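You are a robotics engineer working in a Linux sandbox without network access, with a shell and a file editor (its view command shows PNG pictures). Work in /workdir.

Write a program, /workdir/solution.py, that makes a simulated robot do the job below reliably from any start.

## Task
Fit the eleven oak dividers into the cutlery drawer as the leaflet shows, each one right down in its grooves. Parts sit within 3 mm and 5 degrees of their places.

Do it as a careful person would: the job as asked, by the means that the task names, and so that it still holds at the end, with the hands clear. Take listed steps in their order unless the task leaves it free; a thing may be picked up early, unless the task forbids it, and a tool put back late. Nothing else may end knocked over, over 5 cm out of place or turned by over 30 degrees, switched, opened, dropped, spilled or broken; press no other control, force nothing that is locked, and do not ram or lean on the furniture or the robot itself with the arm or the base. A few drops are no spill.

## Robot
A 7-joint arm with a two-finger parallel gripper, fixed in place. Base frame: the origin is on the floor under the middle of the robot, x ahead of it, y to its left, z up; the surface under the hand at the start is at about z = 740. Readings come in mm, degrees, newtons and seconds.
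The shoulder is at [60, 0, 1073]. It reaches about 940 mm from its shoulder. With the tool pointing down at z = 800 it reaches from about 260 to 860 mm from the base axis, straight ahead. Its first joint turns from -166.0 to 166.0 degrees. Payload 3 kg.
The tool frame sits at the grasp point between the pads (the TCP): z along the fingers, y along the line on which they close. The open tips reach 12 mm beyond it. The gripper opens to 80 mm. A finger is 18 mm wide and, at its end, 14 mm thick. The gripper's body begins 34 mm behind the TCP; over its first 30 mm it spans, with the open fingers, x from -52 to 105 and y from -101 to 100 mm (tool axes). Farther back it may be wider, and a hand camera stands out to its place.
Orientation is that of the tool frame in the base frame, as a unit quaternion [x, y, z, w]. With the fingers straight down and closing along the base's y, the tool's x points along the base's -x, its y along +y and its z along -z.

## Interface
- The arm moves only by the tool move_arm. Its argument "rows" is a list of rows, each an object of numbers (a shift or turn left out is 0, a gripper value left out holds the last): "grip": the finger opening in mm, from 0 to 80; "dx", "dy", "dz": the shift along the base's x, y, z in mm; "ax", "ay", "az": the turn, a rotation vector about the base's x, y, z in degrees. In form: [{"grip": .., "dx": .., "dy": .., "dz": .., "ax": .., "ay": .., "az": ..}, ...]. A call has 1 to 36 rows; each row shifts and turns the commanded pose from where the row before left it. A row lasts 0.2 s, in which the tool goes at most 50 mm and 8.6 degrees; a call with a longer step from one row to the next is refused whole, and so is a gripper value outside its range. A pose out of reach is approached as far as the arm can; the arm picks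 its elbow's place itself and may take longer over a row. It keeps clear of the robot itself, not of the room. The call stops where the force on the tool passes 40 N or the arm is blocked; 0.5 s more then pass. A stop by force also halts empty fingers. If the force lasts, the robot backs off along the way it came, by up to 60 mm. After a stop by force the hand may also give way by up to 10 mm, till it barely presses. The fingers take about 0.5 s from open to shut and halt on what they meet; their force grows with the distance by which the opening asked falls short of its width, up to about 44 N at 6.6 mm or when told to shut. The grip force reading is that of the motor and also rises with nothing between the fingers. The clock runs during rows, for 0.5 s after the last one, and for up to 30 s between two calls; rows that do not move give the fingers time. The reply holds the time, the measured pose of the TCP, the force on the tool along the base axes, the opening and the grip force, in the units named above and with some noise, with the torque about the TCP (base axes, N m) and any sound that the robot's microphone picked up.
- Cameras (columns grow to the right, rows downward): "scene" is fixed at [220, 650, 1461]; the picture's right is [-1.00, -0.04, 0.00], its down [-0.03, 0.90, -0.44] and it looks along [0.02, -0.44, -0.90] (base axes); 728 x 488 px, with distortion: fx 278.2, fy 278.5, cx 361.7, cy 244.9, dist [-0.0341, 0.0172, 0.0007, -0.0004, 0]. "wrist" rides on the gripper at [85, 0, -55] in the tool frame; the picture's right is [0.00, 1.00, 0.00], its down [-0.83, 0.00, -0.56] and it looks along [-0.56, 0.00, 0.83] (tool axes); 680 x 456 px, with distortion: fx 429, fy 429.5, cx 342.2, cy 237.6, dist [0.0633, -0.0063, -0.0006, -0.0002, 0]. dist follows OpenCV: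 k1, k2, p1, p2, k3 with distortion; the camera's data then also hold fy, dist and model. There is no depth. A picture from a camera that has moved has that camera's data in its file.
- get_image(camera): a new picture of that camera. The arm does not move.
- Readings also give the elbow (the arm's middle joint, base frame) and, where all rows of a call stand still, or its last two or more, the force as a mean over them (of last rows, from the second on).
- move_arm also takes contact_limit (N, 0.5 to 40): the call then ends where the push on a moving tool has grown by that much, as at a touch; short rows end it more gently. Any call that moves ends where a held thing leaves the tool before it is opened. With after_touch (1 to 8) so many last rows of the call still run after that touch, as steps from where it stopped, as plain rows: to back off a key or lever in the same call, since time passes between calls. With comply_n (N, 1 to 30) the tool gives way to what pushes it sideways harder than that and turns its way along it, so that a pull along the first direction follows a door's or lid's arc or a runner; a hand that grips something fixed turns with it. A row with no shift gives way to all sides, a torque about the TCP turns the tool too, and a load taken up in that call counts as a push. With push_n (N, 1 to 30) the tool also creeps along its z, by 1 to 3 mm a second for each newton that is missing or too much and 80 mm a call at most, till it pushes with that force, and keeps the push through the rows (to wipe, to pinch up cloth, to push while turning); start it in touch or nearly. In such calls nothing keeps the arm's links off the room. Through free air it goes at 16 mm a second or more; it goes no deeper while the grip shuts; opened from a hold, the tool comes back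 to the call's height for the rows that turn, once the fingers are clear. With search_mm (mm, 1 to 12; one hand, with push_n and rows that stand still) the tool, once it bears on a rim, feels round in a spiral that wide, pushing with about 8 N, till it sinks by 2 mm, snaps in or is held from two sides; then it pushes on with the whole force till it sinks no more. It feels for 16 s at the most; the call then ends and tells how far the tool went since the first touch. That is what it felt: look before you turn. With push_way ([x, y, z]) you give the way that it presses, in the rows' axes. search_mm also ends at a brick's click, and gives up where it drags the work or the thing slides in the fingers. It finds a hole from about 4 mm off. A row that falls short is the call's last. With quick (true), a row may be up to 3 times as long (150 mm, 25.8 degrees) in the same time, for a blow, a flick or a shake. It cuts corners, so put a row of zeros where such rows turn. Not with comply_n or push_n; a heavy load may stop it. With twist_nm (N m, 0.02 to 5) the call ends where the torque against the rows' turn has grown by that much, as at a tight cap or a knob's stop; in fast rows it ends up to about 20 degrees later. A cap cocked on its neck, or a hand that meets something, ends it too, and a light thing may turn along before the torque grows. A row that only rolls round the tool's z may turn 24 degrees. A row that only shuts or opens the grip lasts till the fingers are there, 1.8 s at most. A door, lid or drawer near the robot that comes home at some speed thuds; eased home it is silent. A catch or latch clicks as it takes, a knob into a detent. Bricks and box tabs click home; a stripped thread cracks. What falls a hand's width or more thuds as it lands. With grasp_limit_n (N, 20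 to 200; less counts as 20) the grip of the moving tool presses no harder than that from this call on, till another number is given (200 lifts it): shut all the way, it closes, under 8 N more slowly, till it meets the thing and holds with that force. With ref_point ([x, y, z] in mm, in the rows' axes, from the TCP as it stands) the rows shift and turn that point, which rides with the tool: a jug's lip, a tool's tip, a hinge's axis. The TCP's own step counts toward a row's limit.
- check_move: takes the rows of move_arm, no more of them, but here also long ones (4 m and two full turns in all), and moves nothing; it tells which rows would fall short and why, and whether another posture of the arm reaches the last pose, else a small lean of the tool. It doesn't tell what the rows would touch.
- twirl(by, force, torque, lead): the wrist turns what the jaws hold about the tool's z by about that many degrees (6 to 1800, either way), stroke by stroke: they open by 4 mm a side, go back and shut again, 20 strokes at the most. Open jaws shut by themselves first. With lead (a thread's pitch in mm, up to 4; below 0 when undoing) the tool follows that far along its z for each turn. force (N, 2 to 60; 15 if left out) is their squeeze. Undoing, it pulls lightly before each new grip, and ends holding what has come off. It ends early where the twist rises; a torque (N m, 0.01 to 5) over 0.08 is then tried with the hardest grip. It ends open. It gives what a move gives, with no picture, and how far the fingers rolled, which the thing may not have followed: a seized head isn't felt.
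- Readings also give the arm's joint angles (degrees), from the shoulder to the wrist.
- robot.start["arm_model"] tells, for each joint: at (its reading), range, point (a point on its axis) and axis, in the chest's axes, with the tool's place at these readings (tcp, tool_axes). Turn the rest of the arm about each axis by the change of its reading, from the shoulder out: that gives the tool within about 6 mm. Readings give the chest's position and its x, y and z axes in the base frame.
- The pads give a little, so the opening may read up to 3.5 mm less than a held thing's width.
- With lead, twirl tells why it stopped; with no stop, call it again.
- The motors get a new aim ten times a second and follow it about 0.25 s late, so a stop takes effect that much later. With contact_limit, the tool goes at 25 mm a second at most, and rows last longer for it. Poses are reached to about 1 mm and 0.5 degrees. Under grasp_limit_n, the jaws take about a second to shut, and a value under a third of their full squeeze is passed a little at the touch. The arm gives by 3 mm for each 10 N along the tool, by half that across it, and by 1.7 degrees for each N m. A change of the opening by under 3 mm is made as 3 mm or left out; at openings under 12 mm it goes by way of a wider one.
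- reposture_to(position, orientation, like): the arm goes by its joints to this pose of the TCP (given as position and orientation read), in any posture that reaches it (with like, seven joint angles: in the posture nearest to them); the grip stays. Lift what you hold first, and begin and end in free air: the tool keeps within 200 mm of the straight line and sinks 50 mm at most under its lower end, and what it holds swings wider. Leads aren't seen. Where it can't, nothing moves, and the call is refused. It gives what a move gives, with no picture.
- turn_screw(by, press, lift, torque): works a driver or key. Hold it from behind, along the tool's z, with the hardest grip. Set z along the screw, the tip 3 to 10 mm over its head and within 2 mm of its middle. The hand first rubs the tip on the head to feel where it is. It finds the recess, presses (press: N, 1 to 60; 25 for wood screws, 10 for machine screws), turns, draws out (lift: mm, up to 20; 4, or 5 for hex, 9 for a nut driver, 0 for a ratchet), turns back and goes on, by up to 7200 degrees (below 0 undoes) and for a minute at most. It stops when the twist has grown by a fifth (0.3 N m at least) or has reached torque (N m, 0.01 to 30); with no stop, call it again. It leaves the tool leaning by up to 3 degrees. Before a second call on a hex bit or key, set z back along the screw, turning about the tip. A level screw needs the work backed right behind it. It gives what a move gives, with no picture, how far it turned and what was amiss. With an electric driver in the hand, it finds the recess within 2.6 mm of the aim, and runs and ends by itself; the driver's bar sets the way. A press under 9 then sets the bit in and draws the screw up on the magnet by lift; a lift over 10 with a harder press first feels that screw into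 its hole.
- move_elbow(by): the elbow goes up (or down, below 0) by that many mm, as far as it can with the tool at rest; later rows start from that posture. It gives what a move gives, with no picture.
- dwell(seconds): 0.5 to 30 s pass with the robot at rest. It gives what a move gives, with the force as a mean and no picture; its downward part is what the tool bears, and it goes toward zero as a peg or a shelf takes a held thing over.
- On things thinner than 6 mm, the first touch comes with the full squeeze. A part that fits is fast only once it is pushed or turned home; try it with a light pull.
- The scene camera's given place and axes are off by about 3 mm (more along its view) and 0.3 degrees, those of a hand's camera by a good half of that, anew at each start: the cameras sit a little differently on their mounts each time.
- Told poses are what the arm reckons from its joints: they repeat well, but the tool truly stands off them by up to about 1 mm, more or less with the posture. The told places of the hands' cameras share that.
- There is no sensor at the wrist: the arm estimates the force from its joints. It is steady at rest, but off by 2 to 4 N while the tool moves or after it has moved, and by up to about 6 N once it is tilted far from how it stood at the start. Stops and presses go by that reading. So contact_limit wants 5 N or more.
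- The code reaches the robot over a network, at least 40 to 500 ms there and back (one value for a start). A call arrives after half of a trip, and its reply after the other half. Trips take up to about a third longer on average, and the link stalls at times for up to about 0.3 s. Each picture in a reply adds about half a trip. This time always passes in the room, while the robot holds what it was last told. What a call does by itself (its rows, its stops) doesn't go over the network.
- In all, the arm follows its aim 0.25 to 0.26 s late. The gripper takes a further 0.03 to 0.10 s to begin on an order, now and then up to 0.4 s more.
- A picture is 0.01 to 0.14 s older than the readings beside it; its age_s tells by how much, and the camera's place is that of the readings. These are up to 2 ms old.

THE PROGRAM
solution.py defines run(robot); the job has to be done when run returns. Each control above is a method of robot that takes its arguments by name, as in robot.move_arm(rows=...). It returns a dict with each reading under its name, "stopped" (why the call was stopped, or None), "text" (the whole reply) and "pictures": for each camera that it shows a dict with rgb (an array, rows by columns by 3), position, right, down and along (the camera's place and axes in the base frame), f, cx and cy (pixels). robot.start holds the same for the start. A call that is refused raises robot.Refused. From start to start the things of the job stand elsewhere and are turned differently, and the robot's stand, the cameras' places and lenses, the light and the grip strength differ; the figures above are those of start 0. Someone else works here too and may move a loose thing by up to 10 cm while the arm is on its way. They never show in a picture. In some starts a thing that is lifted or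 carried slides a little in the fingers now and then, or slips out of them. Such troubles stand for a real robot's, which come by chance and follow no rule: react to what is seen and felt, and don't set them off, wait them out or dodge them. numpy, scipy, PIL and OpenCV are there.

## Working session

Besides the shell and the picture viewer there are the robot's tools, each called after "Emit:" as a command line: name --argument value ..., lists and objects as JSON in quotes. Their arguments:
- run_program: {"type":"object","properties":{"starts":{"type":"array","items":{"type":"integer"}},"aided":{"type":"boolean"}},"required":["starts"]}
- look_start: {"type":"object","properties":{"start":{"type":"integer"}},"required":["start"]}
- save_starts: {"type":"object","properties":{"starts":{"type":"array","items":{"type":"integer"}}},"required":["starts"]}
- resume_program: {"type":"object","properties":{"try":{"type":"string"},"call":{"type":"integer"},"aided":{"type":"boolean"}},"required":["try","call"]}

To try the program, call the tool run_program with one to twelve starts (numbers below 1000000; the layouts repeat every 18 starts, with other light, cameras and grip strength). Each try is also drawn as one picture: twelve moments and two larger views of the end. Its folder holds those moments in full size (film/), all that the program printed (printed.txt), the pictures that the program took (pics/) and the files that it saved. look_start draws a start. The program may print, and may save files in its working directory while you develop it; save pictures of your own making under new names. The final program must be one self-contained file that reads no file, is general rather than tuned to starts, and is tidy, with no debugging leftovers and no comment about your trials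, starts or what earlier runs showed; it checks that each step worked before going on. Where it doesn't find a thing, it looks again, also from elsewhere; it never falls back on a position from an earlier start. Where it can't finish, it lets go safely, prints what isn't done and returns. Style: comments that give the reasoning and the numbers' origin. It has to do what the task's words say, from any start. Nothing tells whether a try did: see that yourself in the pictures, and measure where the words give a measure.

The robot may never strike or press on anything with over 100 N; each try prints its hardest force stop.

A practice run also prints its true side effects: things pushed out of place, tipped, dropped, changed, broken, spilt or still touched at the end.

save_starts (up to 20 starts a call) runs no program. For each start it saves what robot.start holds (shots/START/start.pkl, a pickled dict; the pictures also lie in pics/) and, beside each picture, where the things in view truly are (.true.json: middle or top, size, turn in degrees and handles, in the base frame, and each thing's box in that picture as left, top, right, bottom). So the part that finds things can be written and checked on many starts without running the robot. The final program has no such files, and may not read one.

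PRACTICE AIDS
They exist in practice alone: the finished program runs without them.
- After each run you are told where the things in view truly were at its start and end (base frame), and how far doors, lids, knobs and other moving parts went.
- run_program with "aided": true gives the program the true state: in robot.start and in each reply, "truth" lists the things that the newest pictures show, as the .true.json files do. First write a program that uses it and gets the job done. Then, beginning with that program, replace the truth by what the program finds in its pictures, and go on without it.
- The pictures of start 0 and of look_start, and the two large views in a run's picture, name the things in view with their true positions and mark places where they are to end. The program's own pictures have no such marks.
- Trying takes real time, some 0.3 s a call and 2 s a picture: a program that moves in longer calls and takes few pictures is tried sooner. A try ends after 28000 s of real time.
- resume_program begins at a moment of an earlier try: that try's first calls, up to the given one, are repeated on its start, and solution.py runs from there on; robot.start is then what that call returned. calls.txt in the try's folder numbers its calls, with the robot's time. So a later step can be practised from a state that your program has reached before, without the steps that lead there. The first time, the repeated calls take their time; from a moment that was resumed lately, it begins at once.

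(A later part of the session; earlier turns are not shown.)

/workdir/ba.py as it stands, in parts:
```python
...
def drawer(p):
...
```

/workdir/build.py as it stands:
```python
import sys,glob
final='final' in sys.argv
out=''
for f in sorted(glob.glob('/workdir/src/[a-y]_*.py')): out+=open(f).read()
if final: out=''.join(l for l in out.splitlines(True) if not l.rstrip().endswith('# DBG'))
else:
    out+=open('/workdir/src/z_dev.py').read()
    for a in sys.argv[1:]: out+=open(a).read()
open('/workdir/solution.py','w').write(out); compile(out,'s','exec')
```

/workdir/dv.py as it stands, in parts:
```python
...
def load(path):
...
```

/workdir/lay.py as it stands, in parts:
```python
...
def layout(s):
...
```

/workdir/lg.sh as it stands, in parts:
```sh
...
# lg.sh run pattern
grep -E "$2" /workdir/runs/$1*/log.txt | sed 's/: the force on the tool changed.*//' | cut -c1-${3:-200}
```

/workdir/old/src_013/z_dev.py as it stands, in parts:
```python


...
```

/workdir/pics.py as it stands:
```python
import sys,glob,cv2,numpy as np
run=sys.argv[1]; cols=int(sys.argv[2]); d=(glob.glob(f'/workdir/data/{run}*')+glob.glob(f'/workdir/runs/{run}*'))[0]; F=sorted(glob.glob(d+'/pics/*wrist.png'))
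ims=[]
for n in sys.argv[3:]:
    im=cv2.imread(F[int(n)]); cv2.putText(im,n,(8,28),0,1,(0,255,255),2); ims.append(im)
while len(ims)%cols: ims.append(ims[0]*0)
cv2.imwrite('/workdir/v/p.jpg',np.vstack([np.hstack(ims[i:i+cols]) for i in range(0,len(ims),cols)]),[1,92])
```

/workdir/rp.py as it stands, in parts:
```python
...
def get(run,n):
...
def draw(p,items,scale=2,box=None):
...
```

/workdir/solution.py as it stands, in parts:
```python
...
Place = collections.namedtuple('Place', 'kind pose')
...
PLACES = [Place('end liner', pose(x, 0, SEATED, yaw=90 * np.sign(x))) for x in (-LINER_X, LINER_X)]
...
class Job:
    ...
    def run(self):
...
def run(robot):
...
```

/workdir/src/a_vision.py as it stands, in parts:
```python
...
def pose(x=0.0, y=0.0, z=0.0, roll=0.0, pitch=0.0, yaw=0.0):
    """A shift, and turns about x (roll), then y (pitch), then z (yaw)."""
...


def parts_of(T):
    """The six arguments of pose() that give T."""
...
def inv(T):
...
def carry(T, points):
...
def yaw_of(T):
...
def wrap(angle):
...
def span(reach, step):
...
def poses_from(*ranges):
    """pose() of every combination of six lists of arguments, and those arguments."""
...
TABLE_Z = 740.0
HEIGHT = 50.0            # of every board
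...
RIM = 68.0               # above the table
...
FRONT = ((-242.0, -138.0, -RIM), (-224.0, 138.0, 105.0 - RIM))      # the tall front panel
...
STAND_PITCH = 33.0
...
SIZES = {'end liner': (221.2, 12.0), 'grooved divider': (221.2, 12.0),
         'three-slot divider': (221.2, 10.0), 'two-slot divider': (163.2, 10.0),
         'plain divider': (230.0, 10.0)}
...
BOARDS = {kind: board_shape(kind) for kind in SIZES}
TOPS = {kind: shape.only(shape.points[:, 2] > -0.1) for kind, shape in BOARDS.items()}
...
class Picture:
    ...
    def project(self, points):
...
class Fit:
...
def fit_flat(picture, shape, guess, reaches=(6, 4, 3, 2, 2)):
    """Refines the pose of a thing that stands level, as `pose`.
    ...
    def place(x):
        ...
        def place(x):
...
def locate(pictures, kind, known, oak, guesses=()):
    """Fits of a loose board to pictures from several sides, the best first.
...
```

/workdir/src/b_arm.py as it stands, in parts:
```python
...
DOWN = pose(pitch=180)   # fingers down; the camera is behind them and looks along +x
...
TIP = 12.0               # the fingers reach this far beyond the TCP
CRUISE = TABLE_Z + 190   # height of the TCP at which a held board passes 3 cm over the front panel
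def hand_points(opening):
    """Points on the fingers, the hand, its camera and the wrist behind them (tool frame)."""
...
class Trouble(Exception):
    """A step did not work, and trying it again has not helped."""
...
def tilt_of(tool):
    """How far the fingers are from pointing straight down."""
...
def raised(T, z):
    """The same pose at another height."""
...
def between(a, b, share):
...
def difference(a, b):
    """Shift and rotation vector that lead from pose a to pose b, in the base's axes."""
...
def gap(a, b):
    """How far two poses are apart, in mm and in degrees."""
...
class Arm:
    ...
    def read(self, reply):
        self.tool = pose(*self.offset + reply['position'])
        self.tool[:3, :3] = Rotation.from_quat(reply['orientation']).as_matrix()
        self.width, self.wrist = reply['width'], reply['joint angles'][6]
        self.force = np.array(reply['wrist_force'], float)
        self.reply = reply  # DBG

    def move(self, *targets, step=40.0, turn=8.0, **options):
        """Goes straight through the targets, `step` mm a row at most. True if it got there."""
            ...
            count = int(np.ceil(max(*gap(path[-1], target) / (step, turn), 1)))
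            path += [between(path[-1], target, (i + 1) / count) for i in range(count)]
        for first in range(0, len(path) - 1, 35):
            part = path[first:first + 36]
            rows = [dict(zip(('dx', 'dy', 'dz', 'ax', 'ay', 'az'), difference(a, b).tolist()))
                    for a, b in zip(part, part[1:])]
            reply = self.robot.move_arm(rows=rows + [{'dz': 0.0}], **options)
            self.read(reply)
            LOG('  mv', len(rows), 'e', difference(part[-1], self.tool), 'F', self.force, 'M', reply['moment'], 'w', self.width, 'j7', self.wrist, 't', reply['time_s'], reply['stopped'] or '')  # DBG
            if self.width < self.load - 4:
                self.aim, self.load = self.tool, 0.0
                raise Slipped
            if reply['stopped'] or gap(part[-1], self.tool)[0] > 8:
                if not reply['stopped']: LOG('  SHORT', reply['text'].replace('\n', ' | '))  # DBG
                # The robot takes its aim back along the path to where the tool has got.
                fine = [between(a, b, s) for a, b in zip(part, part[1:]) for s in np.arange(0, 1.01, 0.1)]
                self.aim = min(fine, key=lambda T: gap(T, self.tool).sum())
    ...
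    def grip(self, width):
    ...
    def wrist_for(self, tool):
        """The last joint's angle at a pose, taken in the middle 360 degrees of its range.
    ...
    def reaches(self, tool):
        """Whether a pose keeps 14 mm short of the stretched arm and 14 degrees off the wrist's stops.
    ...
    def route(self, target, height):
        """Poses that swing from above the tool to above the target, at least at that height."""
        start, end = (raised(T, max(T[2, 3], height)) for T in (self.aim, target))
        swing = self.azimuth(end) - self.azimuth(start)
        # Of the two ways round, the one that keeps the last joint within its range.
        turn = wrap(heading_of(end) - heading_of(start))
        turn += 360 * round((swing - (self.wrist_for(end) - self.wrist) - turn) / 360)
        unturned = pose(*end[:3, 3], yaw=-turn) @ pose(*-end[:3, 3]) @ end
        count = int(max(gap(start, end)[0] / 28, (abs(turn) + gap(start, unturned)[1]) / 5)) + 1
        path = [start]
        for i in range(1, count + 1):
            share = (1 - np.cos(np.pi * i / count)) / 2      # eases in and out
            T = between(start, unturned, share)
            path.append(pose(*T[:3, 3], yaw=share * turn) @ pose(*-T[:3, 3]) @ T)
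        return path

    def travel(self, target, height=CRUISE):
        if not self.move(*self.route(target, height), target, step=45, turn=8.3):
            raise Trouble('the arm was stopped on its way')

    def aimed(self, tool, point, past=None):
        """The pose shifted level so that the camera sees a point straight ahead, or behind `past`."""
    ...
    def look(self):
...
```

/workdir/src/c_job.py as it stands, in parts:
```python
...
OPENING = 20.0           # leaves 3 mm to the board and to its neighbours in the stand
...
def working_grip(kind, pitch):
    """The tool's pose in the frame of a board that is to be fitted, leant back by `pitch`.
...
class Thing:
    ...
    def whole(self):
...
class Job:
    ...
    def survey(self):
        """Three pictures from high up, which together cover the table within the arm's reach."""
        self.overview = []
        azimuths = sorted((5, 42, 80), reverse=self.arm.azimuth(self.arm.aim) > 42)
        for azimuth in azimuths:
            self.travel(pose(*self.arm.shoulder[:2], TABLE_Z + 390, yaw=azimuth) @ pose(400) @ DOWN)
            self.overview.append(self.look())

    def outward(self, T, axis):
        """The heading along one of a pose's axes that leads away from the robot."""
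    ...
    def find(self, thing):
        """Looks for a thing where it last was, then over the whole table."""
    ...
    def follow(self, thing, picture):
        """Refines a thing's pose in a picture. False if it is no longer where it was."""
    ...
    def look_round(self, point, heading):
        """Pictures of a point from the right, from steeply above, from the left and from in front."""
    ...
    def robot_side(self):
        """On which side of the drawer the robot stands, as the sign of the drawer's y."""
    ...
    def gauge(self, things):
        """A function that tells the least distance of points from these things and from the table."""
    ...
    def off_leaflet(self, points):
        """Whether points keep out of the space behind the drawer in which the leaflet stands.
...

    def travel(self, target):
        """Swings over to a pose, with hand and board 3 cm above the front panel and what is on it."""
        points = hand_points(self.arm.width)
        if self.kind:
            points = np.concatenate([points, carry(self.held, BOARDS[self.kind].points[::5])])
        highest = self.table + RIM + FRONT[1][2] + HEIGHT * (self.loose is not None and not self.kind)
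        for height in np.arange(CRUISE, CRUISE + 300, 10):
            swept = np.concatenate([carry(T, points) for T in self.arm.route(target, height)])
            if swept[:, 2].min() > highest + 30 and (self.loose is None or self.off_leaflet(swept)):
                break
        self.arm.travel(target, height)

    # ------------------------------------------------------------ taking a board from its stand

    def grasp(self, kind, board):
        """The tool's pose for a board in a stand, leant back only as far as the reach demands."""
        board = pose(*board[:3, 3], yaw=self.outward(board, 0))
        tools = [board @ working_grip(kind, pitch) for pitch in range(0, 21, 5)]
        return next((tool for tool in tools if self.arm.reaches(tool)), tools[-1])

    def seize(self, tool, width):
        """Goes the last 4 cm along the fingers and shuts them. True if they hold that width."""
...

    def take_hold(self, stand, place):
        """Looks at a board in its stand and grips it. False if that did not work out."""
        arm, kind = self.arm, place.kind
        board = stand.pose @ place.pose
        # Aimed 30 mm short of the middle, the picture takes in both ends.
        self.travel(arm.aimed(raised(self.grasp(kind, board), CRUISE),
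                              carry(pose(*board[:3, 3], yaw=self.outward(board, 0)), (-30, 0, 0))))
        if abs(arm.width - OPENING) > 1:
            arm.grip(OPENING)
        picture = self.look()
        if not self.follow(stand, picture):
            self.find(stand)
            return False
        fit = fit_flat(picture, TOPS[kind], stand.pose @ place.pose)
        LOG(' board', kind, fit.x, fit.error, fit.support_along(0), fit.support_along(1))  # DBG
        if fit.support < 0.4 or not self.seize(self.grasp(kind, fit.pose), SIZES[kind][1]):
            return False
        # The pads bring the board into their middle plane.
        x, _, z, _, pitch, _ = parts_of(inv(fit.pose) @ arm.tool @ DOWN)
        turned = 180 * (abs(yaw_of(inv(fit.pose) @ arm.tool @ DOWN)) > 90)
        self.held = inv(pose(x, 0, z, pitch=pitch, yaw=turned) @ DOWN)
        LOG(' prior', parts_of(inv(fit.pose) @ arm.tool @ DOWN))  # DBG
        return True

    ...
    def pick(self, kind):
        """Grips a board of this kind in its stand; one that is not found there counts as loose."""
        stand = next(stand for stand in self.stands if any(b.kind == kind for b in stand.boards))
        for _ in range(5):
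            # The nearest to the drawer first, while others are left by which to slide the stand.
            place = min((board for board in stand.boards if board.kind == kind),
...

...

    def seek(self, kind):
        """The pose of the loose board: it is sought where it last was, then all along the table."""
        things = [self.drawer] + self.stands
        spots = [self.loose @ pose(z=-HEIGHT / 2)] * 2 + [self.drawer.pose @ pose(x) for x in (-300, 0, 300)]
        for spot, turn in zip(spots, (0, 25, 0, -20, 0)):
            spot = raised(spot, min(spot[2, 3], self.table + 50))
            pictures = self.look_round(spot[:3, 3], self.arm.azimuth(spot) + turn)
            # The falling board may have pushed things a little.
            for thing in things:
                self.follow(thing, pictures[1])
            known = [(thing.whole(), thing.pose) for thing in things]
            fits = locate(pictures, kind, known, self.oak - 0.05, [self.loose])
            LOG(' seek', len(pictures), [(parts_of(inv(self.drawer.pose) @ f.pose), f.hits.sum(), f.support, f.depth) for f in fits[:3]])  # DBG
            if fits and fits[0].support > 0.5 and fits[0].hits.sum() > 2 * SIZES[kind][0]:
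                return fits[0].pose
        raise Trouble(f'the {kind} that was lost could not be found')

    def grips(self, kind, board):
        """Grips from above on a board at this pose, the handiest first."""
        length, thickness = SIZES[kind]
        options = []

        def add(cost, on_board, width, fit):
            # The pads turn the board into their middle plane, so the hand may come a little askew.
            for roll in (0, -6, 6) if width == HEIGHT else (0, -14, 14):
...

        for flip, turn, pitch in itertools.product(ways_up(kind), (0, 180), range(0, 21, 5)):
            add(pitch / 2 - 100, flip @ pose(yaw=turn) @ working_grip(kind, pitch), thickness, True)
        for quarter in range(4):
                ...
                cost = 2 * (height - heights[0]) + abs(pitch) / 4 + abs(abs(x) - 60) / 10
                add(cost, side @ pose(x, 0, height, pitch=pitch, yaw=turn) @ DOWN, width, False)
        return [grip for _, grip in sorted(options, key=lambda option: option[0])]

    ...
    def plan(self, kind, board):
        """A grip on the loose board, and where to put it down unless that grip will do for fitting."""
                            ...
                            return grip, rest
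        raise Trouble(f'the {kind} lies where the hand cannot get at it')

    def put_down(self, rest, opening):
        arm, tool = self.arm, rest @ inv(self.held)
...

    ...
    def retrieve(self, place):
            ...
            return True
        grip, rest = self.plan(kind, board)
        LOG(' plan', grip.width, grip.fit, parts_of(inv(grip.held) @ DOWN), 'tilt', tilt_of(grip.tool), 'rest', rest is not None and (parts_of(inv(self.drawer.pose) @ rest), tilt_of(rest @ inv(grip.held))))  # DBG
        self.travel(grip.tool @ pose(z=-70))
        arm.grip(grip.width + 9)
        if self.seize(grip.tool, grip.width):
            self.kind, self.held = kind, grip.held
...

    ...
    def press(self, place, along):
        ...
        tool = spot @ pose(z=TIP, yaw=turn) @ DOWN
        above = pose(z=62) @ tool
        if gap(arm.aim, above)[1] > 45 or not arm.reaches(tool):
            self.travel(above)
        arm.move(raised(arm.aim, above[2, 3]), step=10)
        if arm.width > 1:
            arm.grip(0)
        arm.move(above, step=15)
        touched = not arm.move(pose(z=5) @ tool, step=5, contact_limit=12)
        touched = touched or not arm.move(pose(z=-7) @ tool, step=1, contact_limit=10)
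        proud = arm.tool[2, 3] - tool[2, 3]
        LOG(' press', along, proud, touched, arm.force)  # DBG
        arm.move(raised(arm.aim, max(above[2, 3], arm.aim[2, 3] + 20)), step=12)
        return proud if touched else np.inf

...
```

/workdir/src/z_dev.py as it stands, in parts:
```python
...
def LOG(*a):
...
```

```bash
cd /workdir && tail -3 runs/017_start12/log.txt | cut -c1-1200; cat > t.py <<'E'
import pickle,numpy as np
st=pickle.load(open('shots/12/start.pkl','rb')); m=st['arm_model']
for k,v in m.items(): print(k,np.round(v,2).tolist() if not isinstance(v,(str,dict)) else v)
print(st['joint angles'], st['chest position'])
E
python t.py
```

```text
 follow drawer [-0.73 -0.17 -0.64 0.05] err [0.06 0.07 0.06 0.03] sup 0.83 (0.84 451) (0.82 412)
  mv 11 e [24.94 -26.78 0.75 0.13 -0.22 0.17] F [-0.30 -1.10 -1.30] M (0.18 -0.17 0.11) w 9.40 j7 -50.00 t 716.30 
  SHORT time_s: 716.3 | position: [518.7, 451.8, 932.1] | orientation: [0.917, -0.399, 0.001, -0.002] | wrist_force: [-0.3, -1.1, -1.3] | moment: [0.18, -0.17, 0.11] | width: 9.4 | grasp_force: 38.7 | joint angles: [163.7, -78.7, -90.0, 99.5, -79.0, 88.0, -50.0] | elbow: [381.1, -7.9, 1135.1] | out of reach, approached as far as the arm can: row 8 (row 8: joint 1 at its end (1 is at the shoulder); short by 10.0 mm and 0.0 degrees) | joints allow a turn about the tool's z of: [170.0, -160.0] | chest position: [-0.0, 0.2, 1072.9] | chest axes: [[1.0, 0.0, 0.0], [0.0, 1.0, -0.0001], [0.0, 0.0001, 1.0]]
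at [5.44, -16.34, 1.4, 137.25, 0.44, 59.1, 6.5]
range [[-164.0, 164.0], [-99.0, 99.0], [-164.0, 164.0], [6.0, 174.0], [-164.0, 164.0], [-33.0, 179.0], [-209.0, 119.0]]
point [[60.0, 0.0, 0.0], [60.0, 0.0, 0.0], [-28.5, -8.4, 303.2], [50.1, 1.1, 326.4], [419.4, 44.1, 200.0], [419.4, 44.1, 200.0], [506.8, 54.2, 93.0]]
axis [[0.0, 0.0, 1.0], [-0.09, 1.0, 0.0], [-0.28, -0.03, 0.96], [-0.12, 0.99, -0.01], [0.85, 0.1, -0.51], [-0.11, 0.99, -0.0], [0.0, -0.0, -1.0]]Traceback (most recent call last):
  File "/workdir/t.py", line 3, in <module>
    for k,v in m.items(): print(k,np.round(v,2).tolist() if not isinstance(v,(str,dict)) else v)
                                  ~~~~~~~~^^^^^
    return _wrapfunc(a, 'round', decimals=decimals, out=out)
    return _wrapit(obj, method, *args, **kwds)
    result = getattr(arr, method)(*args, **kwds)
numpy._core._exceptions._UFuncOutputCastingError: Cannot cast ufunc 'multiply' output from dtype('float64') to dtype('bool') with casting rule 'same_kind'
```

```bash
cd /workdir && cat > ed.py <<'E'
def sub(path, pairs):
    s=open('/workdir/src/'+path).read()
    for a,b in pairs:
        assert s.count(a)==1,(a,s.count(a))
        s=s.replace(a,b)
    open('/workdir/src/'+path,'w').write(s)
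def block(path, start, end, new):
    s=open('/workdir/src/'+path).read(); i=s.index(start); j=s.index(end,i)
    open('/workdir/src/'+path,'w').write(s[:i]+new+s[j:])
E
python - <<'E'
from ed import *
sub('b_arm.py',[
("self.width, self.wrist = reply['width'], reply['joint angles'][6]","self.width, self.joints = reply['width'], reply['joint angles']"),
("'j7', self.wrist,","'j', np.round(self.joints).astype(int).tolist(),"),
("(self.wrist_for(end) - self.wrist)","(self.wrist_for(end) - self.joints[6])"),
('''    def travel(self, target, height=CRUISE):
        if not self.move(*self.route(target, height), target, step=45, turn=8.3):
            raise Trouble('the arm was stopped on its way')
''','''    def swing(self, target, height):
        return self.move(*self.route(target, height), target, step=45, turn=8.3)

    def perch(self, azimuth):
        """A pose high over the table's near edge, well away from everything."""
        return pose(*self.shoulder[:2], TABLE_Z + 390, yaw=azimuth) @ pose(400) @ DOWN

    def unwind(self):
        """Brings the elbow back over the line from the shoulder to the hand."""
        azimuth = self.azimuth(self.aim)
        perch = self.perch(azimuth)
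        self.swing(perch, CRUISE + 60)
        self.read(self.robot.reposture_to(position=(perch[:3, 3] - self.offset).tolist(),
                                          orientation=Rotation.from_matrix(perch[:3, :3]).as_quat().tolist(),
                                          like=[azimuth, -20, 0, 130, 0, 70, 0]))
        LOG(' UNWIND', self.joints, difference(perch, self.tool), self.reply['time_s'], self.reply['stopped'])  # DBG
        self.aim = self.tool
'''),
])
sub('c_job.py',[
("self.travel(pose(*self.arm.shoulder[:2], TABLE_Z + 390, yaw=azimuth) @ pose(400) @ DOWN)","self.travel(self.arm.perch(azimuth))"),
])
block('c_job.py','    def travel(self, target):','    # ------------------------------------------------------------ taking a board from its stand','''    def height_for(self, target):
        """At which hand and board pass 3 cm above the front panel and what may be on it."""
        points = hand_points(self.arm.width)
        if self.kind:
            points = np.concatenate([points, carry(self.held, BOARDS[self.kind].points[::5])])
        highest = self.table + RIM + FRONT[1][2] + HEIGHT * (self.loose is not None and not self.kind)
        for height in np.arange(CRUISE, CRUISE + 200, 10):
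            swept = np.concatenate([carry(T, points) for T in self.arm.route(target, height)])
            if swept[:, 2].min() > highest + 30 and (self.loose is None or self.off_leaflet(swept)):
                break
        return height

    def travel(self, target):
        """Swings over to a pose. If the arm falls short, it tries again from its plainest posture."""
        # The elbow wanders sideways while the hand is tilted, and the third joint tells how far.
        wound = abs(self.arm.joints[2]) > 60 and tilt_of(target) < 25 and not self.kind
        if wound or not self.arm.swing(target, self.height_for(target)):
            self.arm.unwind()
            if not self.arm.swing(target, self.height_for(target)):
                raise Trouble('the arm was stopped on its way')

    # ------------------------------------------------------------ using the fingertips

    def touch(self, tool):
        """Comes down with shut fingers until they press with 10 N, to 7 mm below a pose at most."""
        arm, above = self.arm, pose(z=62) @ tool
        shift, turn = gap(arm.aim, above)
        if shift > 120 or turn > 45 or not arm.reaches(tool):
            self.travel(above)
        arm.move(raised(arm.aim, above[2, 3]), step=10)
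        if arm.width > 1:
            arm.grip(0)
        arm.move(above, step=15)
        return not (arm.move(pose(z=5) @ tool, step=5, contact_limit=12)
                    and arm.move(pose(z=-7) @ tool, step=1, contact_limit=10))

    def drag(self, tool, shift):
        """Draws a board along under the fingertips, which grip it better than the table does."""
        arm = self.arm
        if self.touch(tool):
            arm.move(pose(*shift) @ arm.aim, step=5, push_n=5)
            arm.aim = arm.tool
        arm.move(pose(z=30) @ arm.aim, step=10)

''')
block('c_job.py','    def take_hold(self','        # The pads bring the board into their middle plane.','''    def in_slot(self, picture, stand, place):
        """The fit of a board in its stand, and by how much its top leans over to the stand's +y."""
        # The slots are so wide that a board can tip over by 12 degrees and stay like that.
        leans = [place.pose @ pose(0, 9.4 * side, 0, roll=-12 * side) for side in (0, 1, -1)]
        fits = [fit_flat(picture, TOPS[place.kind], stand.pose @ T) for T in leans]
        fit = fits[0] if fits[0].support > 0.8 else max(fits, key=lambda fit: fit.support)
        LOG(' board', place.kind, fit.x, [f.support for f in fits])  # DBG
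        return fit, (inv(stand.pose @ place.pose) @ fit.pose)[1, 3]

    def take_hold(self, stand, place):
        """Looks at a board in its stand and grips it. False if that did not work out."""
        arm, kind = self.arm, place.kind
        board = stand.pose @ place.pose
        # Aimed 30 mm short of the middle, the picture takes in both ends.
        self.travel(arm.aimed(raised(self.grasp(kind, board), CRUISE),
                              carry(pose(*board[:3, 3], yaw=self.outward(board, 0)), (-30, 0, 0))))
        if abs(arm.width - OPENING) > 1:
            arm.grip(OPENING)
        picture = self.look()
        if not self.follow(stand, picture):
            self.find(stand)
            return False
        # A board that leans, or a neighbour that leans toward it, leaves no room for a finger.
        for other in stand.boards:
            apart = other.pose[1, 3] - place.pose[1, 3]
            if abs(apart) < 1.5 * STAND_PITCH:
                fit, lean = self.in_slot(picture, stand, other)
                if fit.support > 0.6 and abs(lean) > 5 and lean * apart <= 0:
                    LOG(' LEANS', other.kind, lean)  # DBG
                    self.drag(pose(z=TIP + 4) @ self.grasp(other.kind, fit.pose), -lean * stand.pose[:3, 1])
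                    return False
        fit, _ = self.in_slot(picture, stand, place)
        if fit.support < 0.4 or not self.seize(self.grasp(kind, fit.pose), SIZES[kind][1]):
            return False
''')
block('c_job.py','    def seek(self','    def grips(self','''    def seek(self, kind):
        """The pose of the loose board: it is sought where it last was, then all along the table."""
        things = [self.drawer] + self.stands
        self.find(self.drawer)
        spots = [self.loose @ pose(z=-HEIGHT / 2)] * 2 + [self.drawer.pose @ pose(x) for x in (-300, 0, 300)]
        found = []
        for spot, turn in zip(spots, (0, 25, 0, -20, 0)):
            spot = raised(spot, min(spot[2, 3], self.table + 50))
            pictures = self.look_round(spot[:3, 3], self.arm.azimuth(spot) + turn)
            # The falling board may have pushed a stand a little.
            for stand in self.stands:
                any(self.follow(stand, picture) for picture in pictures[1::2])
            fits = locate(pictures, kind, [(thing.whole(), thing.pose) for thing in things],
                          self.oak - 0.05, [self.loose])
            LOG(' seek', len(pictures), [(parts_of(inv(self.drawer.pose) @ f.pose), f.hits.sum(), f.support, f.depth) for f in fits[:3]])  # DBG
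            # A board in plain view shows some 70 % of its edges; chance fits get up to 50 %.
            found += [fit for fit in fits[:1] if fit.support > 0.45 and fit.hits.sum() > 2 * SIZES[kind][0]]
            if found and found[-1].support > 0.6:
                break
        if not found:
            raise Trouble(f'the {kind} that was lost could not be found')
        return max(found, key=lambda fit: fit.support).pose

''')
sub('c_job.py',[
("        def add(cost, on_board, width, fit):","        def add(cost, board, on_board, width, fit):"),
("add(pitch / 2 - 100, flip @ pose(yaw=turn) @ working_grip(kind, pitch), thickness, True)","add(pitch / 2 - 100, board @ flip, pose(yaw=turn) @ working_grip(kind, pitch), thickness, True)"),
("add(cost, side @ pose(x","add(cost, board, side @ pose(x"),
('''        raise Trouble(f'the {kind} lies where the hand cannot get at it')
''','''        return None, None

    def draw_out(self, kind, board):
        """Drags a board at which the hand cannot get to the nearest place where it can."""
        arm, clearance = self.arm, self.gauge([self.drawer] + self.stands)
        points, hand = carry(board, BOARDS[kind].points[::3]), hand_points(0)
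        middle = carry(board, (0, 0, -HEIGHT / 2))
        under = np.linalg.norm((points - middle)[:, :2], axis=1) < 27
        top = (*middle[:2], (middle[2] + points[under, 2].max()) / 2 + TIP + 3)
        tools = [pose(*top, yaw=yaw_of(board) + turn) @ pose(pitch=pitch) @ DOWN
                 for pitch in (0, -20, 20) for turn in (90, -90, 0, 180)]
        resting = min(clearance(points + (0, 0, 2)), 0) - 1
        for distance, turn in itertools.product((25, 50, 80, 120, 160, 200), (0, 180, 90, -90, 30, 150, -30, -150)):
            shift = carry(pose(yaw=yaw_of(board) + turn), (distance, 0, 0))
            way = [pose(*share * shift) for share in np.linspace(0, 1, distance // 8 + 1)]
            # The table's edge is not known, but the table is as deep as the front panel is wide.
            x, y, _ = carry(inv(self.drawer.pose), middle + shift)
            if y * self.robot_side() > 125 or abs(x) > 480 or not self.off_leaflet(points + shift):
                continue
            if any(clearance(carry(T, points) + (0, 0, 2)) < resting for T in way):
                continue
            for tool in tools:
                if all(arm.reaches(T @ tool) and clearance(carry(T @ tool, hand)) > 3
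                       and self.off_leaflet(carry(T @ tool, hand)) for T in way):
                    if self.plan(kind, way[-1] @ board)[0] is None:
                        break
                    LOG(' DRAW', distance, turn)  # DBG
                    self.travel(pose(z=62) @ tool)
                    self.drag(tool, shift * (1 + 10 / distance))
                    self.loose = way[-1] @ board
                    return
        raise Trouble(f'the {kind} lies where the hand cannot get at it')
'''),
('''        grip, rest = self.plan(kind, board)
''','''        grip, rest = self.plan(kind, board)
        if grip is None:
            self.draw_out(kind, board)
            return False
'''),
('''        above = pose(z=62) @ tool
        if gap(arm.aim, above)[1] > 45 or not arm.reaches(tool):
            self.travel(above)
        arm.move(raised(arm.aim, above[2, 3]), step=10)
        if arm.width > 1:
            arm.grip(0)
        arm.move(above, step=15)
        touched = not arm.move(pose(z=5) @ tool, step=5, contact_limit=12)
        touched = touched or not arm.move(pose(z=-7) @ tool, step=1, contact_limit=10)
        proud''','''        touched = self.touch(tool)
        proud'''),
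("max(above[2, 3], arm.aim[2, 3] + 20)","max(tool[2, 3] + 62, arm.aim[2, 3] + 20)"),
("        for _ in range(5):\n            # The nearest","        for _ in range(8):\n            # The nearest"),
])
E
python mkresume.py 015_start0 16 'job.stands[0].pose=job.stands[0].pose
job.pick=lambda k: None
job.fit(place)'
```

```text
015_start0 call 45
```

Emit:
resume_program --try "015_start0" --call 45

```text
start 0: the program ran to its end; ended at 118 s after 10 calls; force stops 0; side effects: none; picture: runs/018_start0/film.png
truly, at the start (base frame, mm): drawer carcass middle [451.0, 436.0, 792.0], turned -43.0 degrees; end liner middle [167.0, 725.0, 771.0], turned 46.0 degrees; end liner middle [238.0, 656.0, 771.0], turned 46.0 degrees; grooved divider middle [191.0, 702.0, 771.0], turned 46.0 degrees; three-slot divider middle [143.0, 748.0, 771.0], turned 46.0 degrees; three-slot divider middle [214.0, 679.0, 771.0], turned 46.0 degrees; two-slot divider middle [611.0, 137.0, 771.0], turned 63.0 degrees; two-slot divider middle [669.0, 106.0, 771.0], turned 63.0 degrees; two-slot divider middle [728.0, 76.0, 771.0], turned 63.0 degrees; plain divider middle [640.0, 121.0, 771.0], turned 63.0 degrees; plain divider middle [699.0, 91.0, 771.0], turned 63.0 degrees; plain divider middle [757.0, 61.0, 771.0], turned 63.0 degrees; slotted stand middle [684.0, 99.0, 749.0], turned -27.0 degrees
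truly, at the end (base frame, mm): drawer carcass middle [451.0, 436.0, 792.0], turned -43.0 degrees; end liner middle [149.0, 742.0, 771.0], turned 46.0 degrees; end liner middle [277.0, 687.0, 756.0], turned 48.0 degrees; grooved divider middle [171.0, 720.0, 771.0], turned 46.0 degrees; three-slot divider middle [125.0, 765.0, 771.0], turned 46.0 degrees; three-slot divider middle [193.0, 699.0, 771.0], turned 46.0 degrees; two-slot divider middle [611.0, 137.0, 771.0], turned 63.0 degrees; two-slot divider middle [669.0, 106.0, 771.0], turned 63.0 degrees; two-slot divider middle [728.0, 76.0, 771.0], turned 63.0 degrees; plain divider middle [640.0, 121.0, 771.0], turned 63.0 degrees; plain divider middle [699.0, 91.0, 771.0], turned 63.0 degrees; plain divider middle [757.0, 61.0, 771.0], turned 63.0 degrees; slotted stand middle [172.0, 719.0, 749.0], turned -44.0 degrees
TROUBLE the end liner lies where the hand cannot get at it
```

```bash
cd /workdir && cat > mock.py <<'E'
from rp import *
import solution,time
from lay import layout
solution.LOG=lambda *a: None
class Fake:
    Refused=Exception
    def __init__(s,start): s.start=pickle.load(open(f'/workdir/shots/{start%18}/start.pkl','rb'))
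def job_at(run,n):
    p,s=get(run,n); job=Job(Fake(int(run.split('start')[1])))
    for k in ('kind','held','loose','oak','table'): setattr(job,k,s[k])
    for t,(T,B) in zip([job.drawer]+job.stands,s['things']): t.pose=T; t.boards=[Place(*b) for b in B]
    job.arm.aim=s['aim']; return job
def job_of(start,done):
    """Layout with `done` boards fitted and the next one taken."""
    job=Job(Fake(start)); D,A,B,T=layout(start)
    job.drawer.pose=pose(*D[:2],808,yaw=D[2])
    for st,(x,y,a) in zip(job.stands,(A,B)):
        best=None
        for turn in (0,180):
            P=pose(x,y,796,yaw=a+turn)
            e=sum(min(np.hypot(*((P@b.pose)[:2,3]-t['centre'][:2])) for t in T if t['name']==b.kind) for b in st.boards)
            if best is None or e<best[0]: best=(e,P)
        st.pose=best[1]
    for pl in PLACES[:done+1]:
        st=next(s for s in job.stands if any(b.kind==pl.kind for b in s.boards))
        b=min((b for b in st.boards if b.kind==pl.kind),key=lambda b:gap(st.pose@b.pose,job.drawer.pose)[0]); st.boards=[o for o in st.boards if o is not b]; job.src=st.pose@b.pose
    job.drawer.boards=PLACES[:done]; return job
E
cat > t.py <<'E'
from mock import *
job=job_at('015_start0',16); D=job.drawer.pose; kind='end liner'
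board=D@pose(-294.2,66.8,-63.8,115.9,0.1,91.0)
print(parts_of(inv(D)@job.stands[0].pose),job.robot_side())
cl=job.gauge([job.drawer]+job.stands); pts=carry(board,BOARDS[kind].points[::3]); print(cl(pts),cl(pts+(0,0,2)),job.off_leaflet(pts), carry(inv(D)@board,(0,0,-25)))
for d in (-200,-160,-120,-80,50,80,120):
    sh=carry(pose(yaw=yaw_of(board)),(d,0,0)); t=time.time(); g=job.plan(kind,pose(*sh)@board)[0]
    print(d,cl(pts+sh+(0,0,2)),job.off_leaflet(pts+sh),g is not None,time.time()-t)
middle=carry(board,(0,0,-25))
for turn in (90,-90,0,180):
  for pitch in (0,-20,20):
    tool=pose(*middle[:2],middle[2]+25,yaw=yaw_of(board)+turn)@pose(pitch=pitch)@DOWN; print(turn,pitch,job.arm.reaches(tool),round(cl(carry(tool,hand_points(0))),1),end=' | ')
E
python t.py
```

```text
[-415.85   17.45  -12.02    0.      0.     88.43] -1.0
-1.2525585172410274 0.7474414827589726 True [-316.69   66.43  -52.88]
-200 0.7474414827589726 True False 1.7725698947906494
-160 0.7474414827589726 True False 2.0619266033172607
-120 0.7474414827589726 True False 2.186227798461914
-80 0.7474414827589726 True False 2.397221565246582
50 0.7474414827589726 True False 1.2436907291412354
80 0.7474414827589726 True False 0.8960616588592529
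120 0.7474414827589726 True False 0.5335001945495605
90 0 True -7.1 | 90 -20 True -8.3 | 90 20 True 13.6 | -90 0 False 12.9 | -90 -20 False 0.3 | -90 20 False 0.9 | 0 0 True -9.0 | 0 -20 True -9.0 | 0 20 False -9.0 | 180 0 True -9.0 | 180 -20 False -9.0 | 180 20 True -9.0 | 
```

```bash
cd /workdir && python - <<'E'
from ed import *
block('c_job.py','    def draw_out(self','    def put_down(self','''    def draw_out(self, kind, board):
        """Drags a board at which the hand cannot get to the nearest place where it can."""
        clearance = self.gauge([self.drawer] + self.stands)
        length, thickness = SIZES[kind]
        points, middle = carry(board, BOARDS[kind].points[::3]), carry(board, (0, 0, -HEIGHT / 2))
        resting = min(clearance(points + (0, 0, 2)), 0) - 1
        # Drawn off whatever it leans on, it will lie flat at the height of its lowest point.
        flat = pose(*middle[:2], points[:, 2].min() + thickness / 2 + 2, yaw=yaw_of(board))
        lying = flat @ pose(roll=90) @ pose(z=HEIGHT / 2)
        grips = [flat @ pose(end * (length / 2 - 35), 0, 14 - thickness / 2, pitch=pitch, yaw=turn) @ DOWN
                 for end in (1, -1) for pitch in (0, -25, 25) for turn in (0, 180)]
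        under = np.linalg.norm((points - middle)[:, :2], axis=1) < 27
        top = (middle[2] + points[under, 2].max()) / 2 + TIP + 3
        tools = [pose(*middle[:2], top, yaw=yaw_of(board) + turn) @ pose(pitch=pitch) @ DOWN
                 for pitch in (0, -20, 20) for turn in (90, -90, 0, 180, 70, 110, -70, -110)]

        def free(tool, hand):
            placed = carry(tool, hand)
            return self.arm.reaches(tool) and clearance(placed) > 1.5 and self.off_leaflet(placed)

        shut, opened = hand_points(0), hand_points(HEIGHT + 9)
        for shift in sorted(itertools.product(span(210, 15), span(210, 15), [0]), key=np.linalg.norm)[1:]:
            end = pose(*shift)
            # The table's edge is not known, but the table is as deep as the front panel is wide.
            x, y, _ = carry(inv(self.drawer.pose), middle + shift)
            there = carry(end @ lying, BOARDS[kind].points[::3])
            if (y * self.robot_side() > 125 or abs(x) > 480 or clearance(there) < 0 or not self.off_leaflet(there)
                    or not any(free(end @ grip, opened) for grip in grips)):
                continue
            way = [between(np.eye(4), end, share) for share in np.linspace(0, 1, 16)]
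            if all(clearance(carry(T, points) + (0, 0, 2)) > resting for T in way):
                for tool in tools:
                    if all(free(T @ tool, shut) for T in way):
                        LOG(' DRAW', shift)  # DBG
                        self.travel(pose(z=62) @ tool)
                        self.drag(tool, shift)
                        self.loose = end @ lying
                        return
        raise Trouble(f'the {kind} lies where the hand cannot get at it')

''')
E
python build.py; cat > t.py <<'E'
from mock import *
job=job_at('015_start0',16); D=job.drawer.pose; kind='end liner'
board=D@pose(-294.2,66.8,-63.8,115.9,0.1,91.0)
job.travel=lambda *a:None
job.drag=lambda tool,s: print('drag',parts_of(inv(D)@tool@DOWN).round(),(np.array(s)@D[:3,:3]).round())
t=time.time(); job.draw_out(kind,board); print(time.time()-t); g,r=job.plan(kind,pose(z=-2)@job.loose); print(parts_of(inv(g.held)@DOWN),parts_of(inv(D)@r))
E
python t.py;  python mkresume.py 015_start0 16 'job.pick=lambda k: None
job.fit(place)'
```

```text
drag [-317.   66.  -30.    0.   20. -179.] [  15. -170.    0.]
0.8283076286315918
[-75.5  10.  -25.  -90.    0.    0. ] [-233.  -93.   87.    0.    0.   90.]
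015_start0 call 45
```

Emit:
resume_program --try "015_start0" --call 45

```text
start 0: the program ran to its end; ended at 173 s after 28 calls; force stops 0; side effects: none; picture: runs/019_start0/film.png
truly, at the start (base frame, mm): drawer carcass middle [451.0, 436.0, 792.0], turned -43.0 degrees; end liner middle [167.0, 725.0, 771.0], turned 46.0 degrees; end liner middle [238.0, 656.0, 771.0], turned 46.0 degrees; grooved divider middle [191.0, 702.0, 771.0], turned 46.0 degrees; three-slot divider middle [143.0, 748.0, 771.0], turned 46.0 degrees; three-slot divider middle [214.0, 679.0, 771.0], turned 46.0 degrees; two-slot divider middle [611.0, 137.0, 771.0], turned 63.0 degrees; two-slot divider middle [669.0, 106.0, 771.0], turned 63.0 degrees; two-slot divider middle [728.0, 76.0, 771.0], turned 63.0 degrees; plain divider middle [640.0, 121.0, 771.0], turned 63.0 degrees; plain divider middle [699.0, 91.0, 771.0], turned 63.0 degrees; plain divider middle [757.0, 61.0, 771.0], turned 63.0 degrees; slotted stand middle [684.0, 99.0, 749.0], turned -27.0 degrees
truly, at the end (base frame, mm): drawer carcass middle [451.0, 436.0, 792.0], turned -43.0 degrees; end liner middle [149.0, 742.0, 771.0], turned 46.0 degrees; end liner middle [204.0, 584.0, 746.0], turned 46.0 degrees; grooved divider middle [171.0, 720.0, 771.0], turned 46.0 degrees; three-slot divider middle [125.0, 765.0, 771.0], turned 46.0 degrees; three-slot divider middle [193.0, 699.0, 771.0], turned 46.0 degrees; two-slot divider middle [611.0, 137.0, 771.0], turned 63.0 degrees; two-slot divider middle [669.0, 106.0, 771.0], turned 63.0 degrees; two-slot divider middle [728.0, 76.0, 771.0], turned 63.0 degrees; plain divider middle [640.0, 121.0, 771.0], turned 63.0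 degrees; plain divider middle [699.0, 91.0, 771.0], turned 63.0 degrees; plain divider middle [757.0, 61.0, 771.0], turned 63.0 degrees; slotted stand middle [172.0, 719.0, 749.0], turned -44.0 degrees
TROUBLE the end liner lies where the hand cannot get at it
```

```bash
cd /workdir && cp -r runs/019_start0 data/; grep -vE 'follow|confirm' data/019_start0/log.txt | sed 's/: the force on the tool changed.*//' | cut -c1-200 | tail -24; ls data/019_start0/pics | grep wrist.png | wc -l; ls data/019_start0/*.pkl | wc -l; python pics.py 019_start0 2 -3 -1
```

```text
  mv 16 e [0.31 -0.22 -0.44 -0.19 0.01 -0.27] F [-0.60 2.40 -0.50] M (-0.39 -0.08 0.03) w 20.10 j (66 5 10 131 -1 34 1) t 117.90 
  PIC 5 dtool [-0.27 0.04 0.28 0.04 0.10 0.03]
 seek 4 (([-338.67 64.31 -39.31 61.86 -0.18 -88.87] 1150 0.73 -5.56) ([-338.68 64.31 -39.32 61.89 -0.18 -88.87] 1149 0.73 -5.56) ([-294.58 65.11 -62.88 118.10 0.18 91.13] 1148 0.73 -5.55))
 DRAW (-105.00 -135.00 0)
  mv 23 e [0.21 -0.09 0.41 0.01 0.26 -0.23] F [-1.20 2.10 -2.00] M (-0.28 -0.05 -0.12) w 20.10 j (71 53 8 71 -25 69 -50) t 128.50 
  mv 1 e [0.05 0.04 0.71 0.01 0.19 -0.16] F [-1.20 2.40 -2.00] M (-0.31 -0.06 -0.13) w 20.10 j (71 53 8 71 -25 68 -50) t 129.50 
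  grip 0 0.00 33.70 F [-1.10 2.20 -2.10]
  mv 1 e [-0.49 -0.19 0.21 0.10 -0.23 0.32] F [-1.60 2.30 -1.30] M (-0.30 -0.13 -0.08) w 0.00 j (71 53 8 71 -26 68 -50) t 131.70 
  mv 12 e [-0.49 -0.29 -0.79 0.10 -0.23 0.32] F [-0.30 -0.20 -0.70] M (-0.19 -0.01 -0.01) w 0.00 j (72 59 7 70 -27 64 -48) t 134.90 
  mv 12 e [-0.59 -0.09 6.61 0.10 -0.23 0.32] F [0.20 -0.60 1.60] M (-0.10 0.02 -0.08) w 0.00 j (72 59 7 69 -27 64 -48) t 137.70 stopped in row 11
  mv 35 e [4.11 -3.59 -12.69 0.24 0.08 0.19] F [0.60 4.40 5.70] M (-0.22 0.01 -0.17) w 0.00 j (73 37 9 113 -32 46 -33) t 145.50 
  SHORT time_s: 145.5 | position: [176.0, 547.4, 766.6] | orientation: [0.921, -0.35, 0.161, 0.06] | wrist_force: [0.6, 4.4, 5.7] | moment: [-0.22, 0.01, -0.17] | width: 0.0 | grasp_force: 34.0 | join
  mv 3 e [0.00 -1.30 -2.40 0.00 0.00 0.00] F [-0.70 1.40 -2.60] M (-0.44 -0.02 -0.20) w 0.00 j (72 33 10 115 -30 48 -34) t 147.00 
  mv 28 e [-0.76 -0.93 -1.59 -0.24 0.27 0.05] F [-0.30 1.70 -1.80] M (-0.24 0.10 0.00) w 0.00 j (49 -15 -3 136 -1 59 0) t 153.40 
  PIC 6 dtool [0.08 -0.06 -0.01 -0.06 -0.01 0.00]
  mv 20 e [-0.48 -1.06 -1.40 0.11 -0.05 -0.10] F [1.20 1.40 -0.70] M (-0.20 0.12 0.09) w 0.00 j (63 2 6 133 0 45 -64) t 159.10 
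  PIC 7 dtool [-0.03 0.08 -0.12 -0.05 -0.01 0.09]
  mv 18 e [-0.24 -0.66 -1.68 -0.20 0.19 -0.03] F [0.80 -0.80 -1.10] M (-0.07 0.17 -0.13) w 0.00 j (70 16 9 104 -2 83 2) t 163.70 
  PIC 8 dtool [-0.19 0.13 0.22 0.09 -0.00 0.07]
  mv 18 e [-0.34 -0.24 0.02 0.02 -0.11 0.08] F [0.90 0.40 -0.90] M (-0.10 0.17 -0.09) w 0.00 j (75 1 13 133 0 45 65) t 168.40 
  PIC 9 dtool [0.06 0.04 -0.03 0.04 0.06 -0.02]
  mv 16 e [-0.04 0.05 -0.63 -0.07 0.00 -0.40] F [0.40 0.60 -0.10] M (-0.20 0.14 0.07) w 0.00 j (79 -10 -1 157 -1 22 1) t 172.60 
  PIC 10 dtool [0.14 -0.20 0.19 0.01 0.01 0.01]
 seek 4 (([-276.01 -60.88 -61.98 90.06 -0.08 89.11] 1057 0.67 -4.17) ([-276.01 -60.88 -61.98 90.07 -0.08 89.11] 1057 0.67 -4.16) ([-276.01 -60.87 -61.98 90.06 -0.08 89.11] 1055 0.67 -4.16))
11
10
```

View /workdir/v/p.jpg

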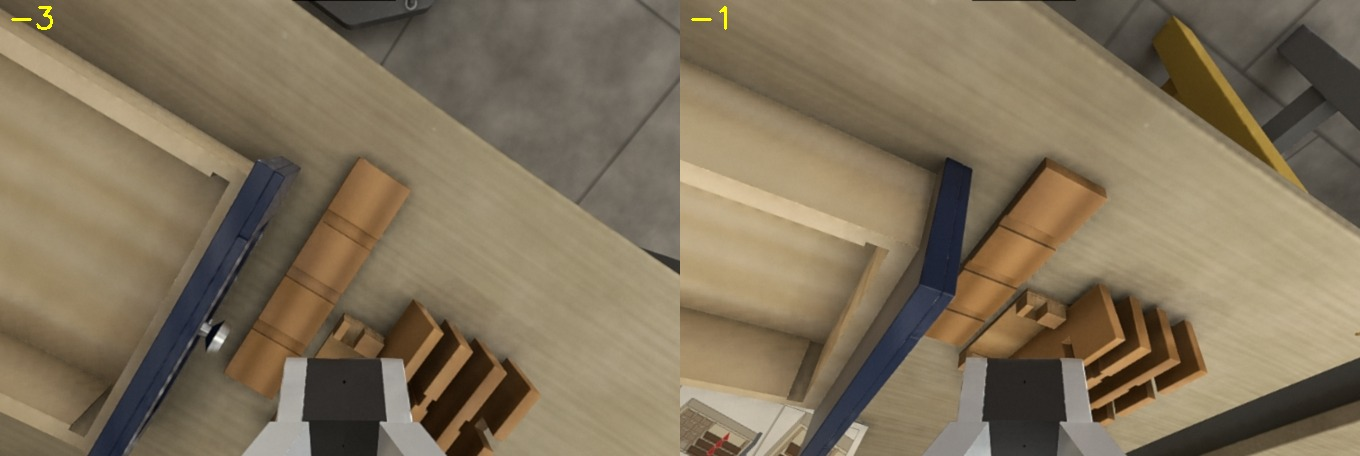

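```bash
cd /workdir && python - <<'E'
from ed import *
block('c_job.py','    def draw_out(self','    def put_down(self','''    def draw_out(self, kind, board):
        """Drags a board at which the hand cannot get to the nearest place where it can."""
        clearance = self.gauge([self.drawer] + self.stands)
        length, thickness = SIZES[kind]
        points, middle = carry(board, BOARDS[kind].points[::3]), carry(board, (0, 0, -HEIGHT / 2))
        resting = min(clearance(points + (0, 0, 2)), 0) - 1
        # Drawn off whatever it leans on, it will lie flat at the height of its lowest point.
        flat = pose(*middle[:2], points[:, 2].min() + thickness / 2 + 1, yaw=yaw_of(board))
        lying = flat @ pose(roll=90) @ pose(z=HEIGHT / 2)
        grips = [flat @ pose(end * (length / 2 - 32), 0, 15 - thickness / 2, pitch=pitch, yaw=turn) @ DOWN
                 for end in (1, -1, 0) for pitch in (0, -25, 25) for turn in (0, 180)]
        tools = []
        for along, across, lean in itertools.product((0, 35, -35, 70, -70), (0, 0.3, -0.3), (0, -20, 20)):
            spot = carry(flat, (along, across * np.ptp(carry(inv(flat), points)[:, 1]), 0))
            near = points[np.linalg.norm((points - spot)[:, :2], axis=1) < 28, 2]
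            if len(near):
                tip = pose(*spot[:2], near.max() - 2, yaw=yaw_of(board))
                tools += [tip @ pose(yaw=turn, pitch=lean) @ pose(z=TIP + 3) @ DOWN for turn in (90, -90, 0, 180)]

        def free(tool, hand):
            placed = carry(tool, hand)
            return self.arm.reaches(tool) and clearance(placed) > 1.5 and self.off_leaflet(placed)

        def on_table(point):
            """The table's edge is not known, but the table is as deep as the front panel is wide."""
            x, y, _ = carry(inv(self.drawer.pose), point)
            return y * self.robot_side() < 130 and abs(x) < 500

        shut, opened = hand_points(0), hand_points(HEIGHT + 9)
        tools = [tool for tool in tools if free(tool, shut)]
        for shift in sorted(itertools.product(span(195, 15), span(195, 15), [0]), key=np.linalg.norm)[5:]:
            end = pose(*shift)
            there = carry(end @ lying, BOARDS[kind].points[::3])
            if not (on_table(middle + shift) and clearance(there) > -0.5 and self.off_leaflet(there)
                    and any(free(end @ grip, opened) for grip in grips)):
                continue
            way = [between(end, np.eye(4), share) for share in np.linspace(0, 1, 16)]
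            if all(clearance(carry(T, points) + (0, 0, 2)) > resting for T in way):
                for tool in tools:
                    if on_table(carry(end @ tool, (0, 0, TIP))) and all(free(T @ tool, shut) for T in way):
                        LOG(' DRAW', shift)  # DBG
                        self.travel(pose(z=62) @ tool)
                        self.drag(tool, shift)
                        self.loose = end @ lying
                        return
        raise Trouble(f'the {kind} lies where the hand cannot get at it')

''')
sub('c_job.py',[("step=5, push_n=5)","step=8, push_n=8)")])
E
python build.py; cat > cov.py <<'E'
from mock import *
import collections,sys
rng=np.random.default_rng(int(sys.argv[1])); res=collections.Counter(); t0=time.time()
while time.time()-t0<float(sys.argv[2]):
    s=int(rng.integers(18)); k=int(rng.integers(11)); job=job_of(s,k); pl=PLACES[k]; kind=pl.kind; L,th=SIZES[kind]; D=job.drawer.pose
    cl=job.gauge([job.drawer]+job.stands); dst=D@pl.pose; zone=['table','floor','top'][rng.integers(3)]
    fill=poses_from(span(L/2,L/40),span(25,5),[0],[0],[0],[0])[1][:,:3]
    for _ in range(60):
        u=rng.random(); c=(1-u)*job.src[:2,3]+u*dst[:2,3]+rng.normal(0,30,2)
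        dy=wrap(2*(yaw_of(dst)-yaw_of(job.src)))/2; yaw=yaw_of(job.src)+u*dy+rng.normal(0,20)
        z={'table':740,'floor':752,'top':rng.choice([796,802,808])}[zone]
        F=pose(*c,z+th/2,yaw=yaw); q=carry(inv(D),F[:3,3]); inside=abs(q[0])<210 and abs(q[1])<107
        if zone!='top' and inside!=(zone=='floor'): continue
        pts=carry(F,fill+(0,0,-th/2+.6))
        if cl(pts)<0.3 or not job.off_leaflet(pts): continue
        if zone=='top' and max(cl(pts[fill[:,0]>10]-(0,0,1.5)),cl(pts[fill[:,0]<-10]-(0,0,1.5)))>0: continue
        break
    else: continue
    B=F@pose(roll=rng.choice([90,-90]))@pose(z=25); job.travel=lambda *a:None; job.drag=lambda *a:None
    g,r=job.plan(kind,B); out='grip' if g else None
    if g: out+=' stand' if abs(r[2,2])>.9 else ' flat'
    else:
        try: job.draw_out(kind,B); g,r=job.plan(kind,pose(z=-1)@job.loose); out='drag' if g else 'drag-nogrip'
        except Trouble: out='FAIL'
    res[zone,out]+=1
    if out in('FAIL','drag-nogrip'): print(out,s,k,zone,q[:2].round(),round(wrap(2*(yaw-yaw_of(D)))/2),'side',job.robot_side(),flush=True)
print(sorted(res.items()))
E
OMP_NUM_THREADS=1 python cov.py 1 200 > v/c1.txt & OMP_NUM_THREADS=1 python cov.py 2 200 > v/c2.txt; wait; cat v/c1.txt v/c2.txt
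```

```text
FAIL 1 2 table [-296.   84.] -88 side -1.0
FAIL 17 0 table [-281.   16.] -83 side -1.0
FAIL 1 3 table [-295.   26.] 82 side -1.0
FAIL 17 1 table [-281.   12.] -84 side -1.0
FAIL 4 0 table [-291.   33.] -81 side -1.0
FAIL 13 2 table [-289.  -55.] -79 side -1.0
FAIL 17 4 table [-294.   23.] 79 side -1.0
FAIL 9 0 table [-270.   13.] -90 side -1.0
FAIL 3 1 table [-278.   17.] -89 side -1.0
FAIL 14 6 table [-291. -101.] 83 side 1.0
FAIL 13 2 table [-303.  -47.] -82 side -1.0
[(('floor', 'grip flat'), 1), (('floor', 'grip stand'), 14), (('table', 'FAIL'), 11), (('table', 'drag'), 4), (('table', 'grip stand'), 2), (('top', 'drag'), 6), (('top', 'grip stand'), 113)]
FAIL 1 2 table [-293.   58.] -80 side -1.0
FAIL 4 1 table [-283.   21.] 83 side -1.0
FAIL 1 2 table [-303.  110.] 90 side -1.0
FAIL 6 0 table [-277.   16.] 90 side -1.0
FAIL 5 3 table [-276.  -17.] -86 side -1.0
FAIL 12 3 table [-294.  -19.] 76 side -1.0
FAIL 13 2 table [-302.    8.] -86 side -1.0
FAIL 2 0 table [-290.    3.] 80 side -1.0
FAIL 12 4 table [-306.   34.] -79 side -1.0
FAIL 13 1 table [-299.   23.] -86 side -1.0
FAIL 4 0 table [-298.   -1.] 84 side -1.0
FAIL 17 0 table [-293.   18.] 86 side -1.0
FAIL 17 2 table [-288.   16.] 83 side -1.0
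FAIL 17 1 table [-273.  -12.] 89 side -1.0
FAIL 4 0 table [-286.   -6.] -86 side -1.0
FAIL 9 2 table [-287.   12.] 85 side -1.0
FAIL 2 1 table [-283.   25.] 86 side -1.0
FAIL 17 1 table [-272.    8.] -89 side -1.0
[(('floor', 'grip flat'), 1), (('floor', 'grip stand'), 15), (('table', 'FAIL'), 18), (('table', 'drag'), 2), (('table', 'grip flat'), 2), (('table', 'grip stand'), 2), (('top', 'drag'), 1), (('top', 'grip stand'), 92)]
```

```bash
cd /workdir && cat > t.py <<'E'
from rp import *
out=[]
for run,n in (('015_start5',14),('015_start0',14),('015_start0',16),('014_start15',66),('014_start15',71)):
    p,s=get(run,n); D=s['things'][0][0]
    ring=[(-262,12*np.cos(a),-15.5+12*np.sin(a)) for a in np.radians(range(0,360,15))]
    u=p.project(carry(D,(-255,0,-15.5))).astype(int)
    out.append(draw(p,[(carry(D,ring),(0,255,255))],5,(u[0]-32,u[1]-32,u[0]+32,u[1]+32)))
cv2.imwrite('v/p.jpg',np.hstack(out))
E
python t.py
```

```text
(no output)
```

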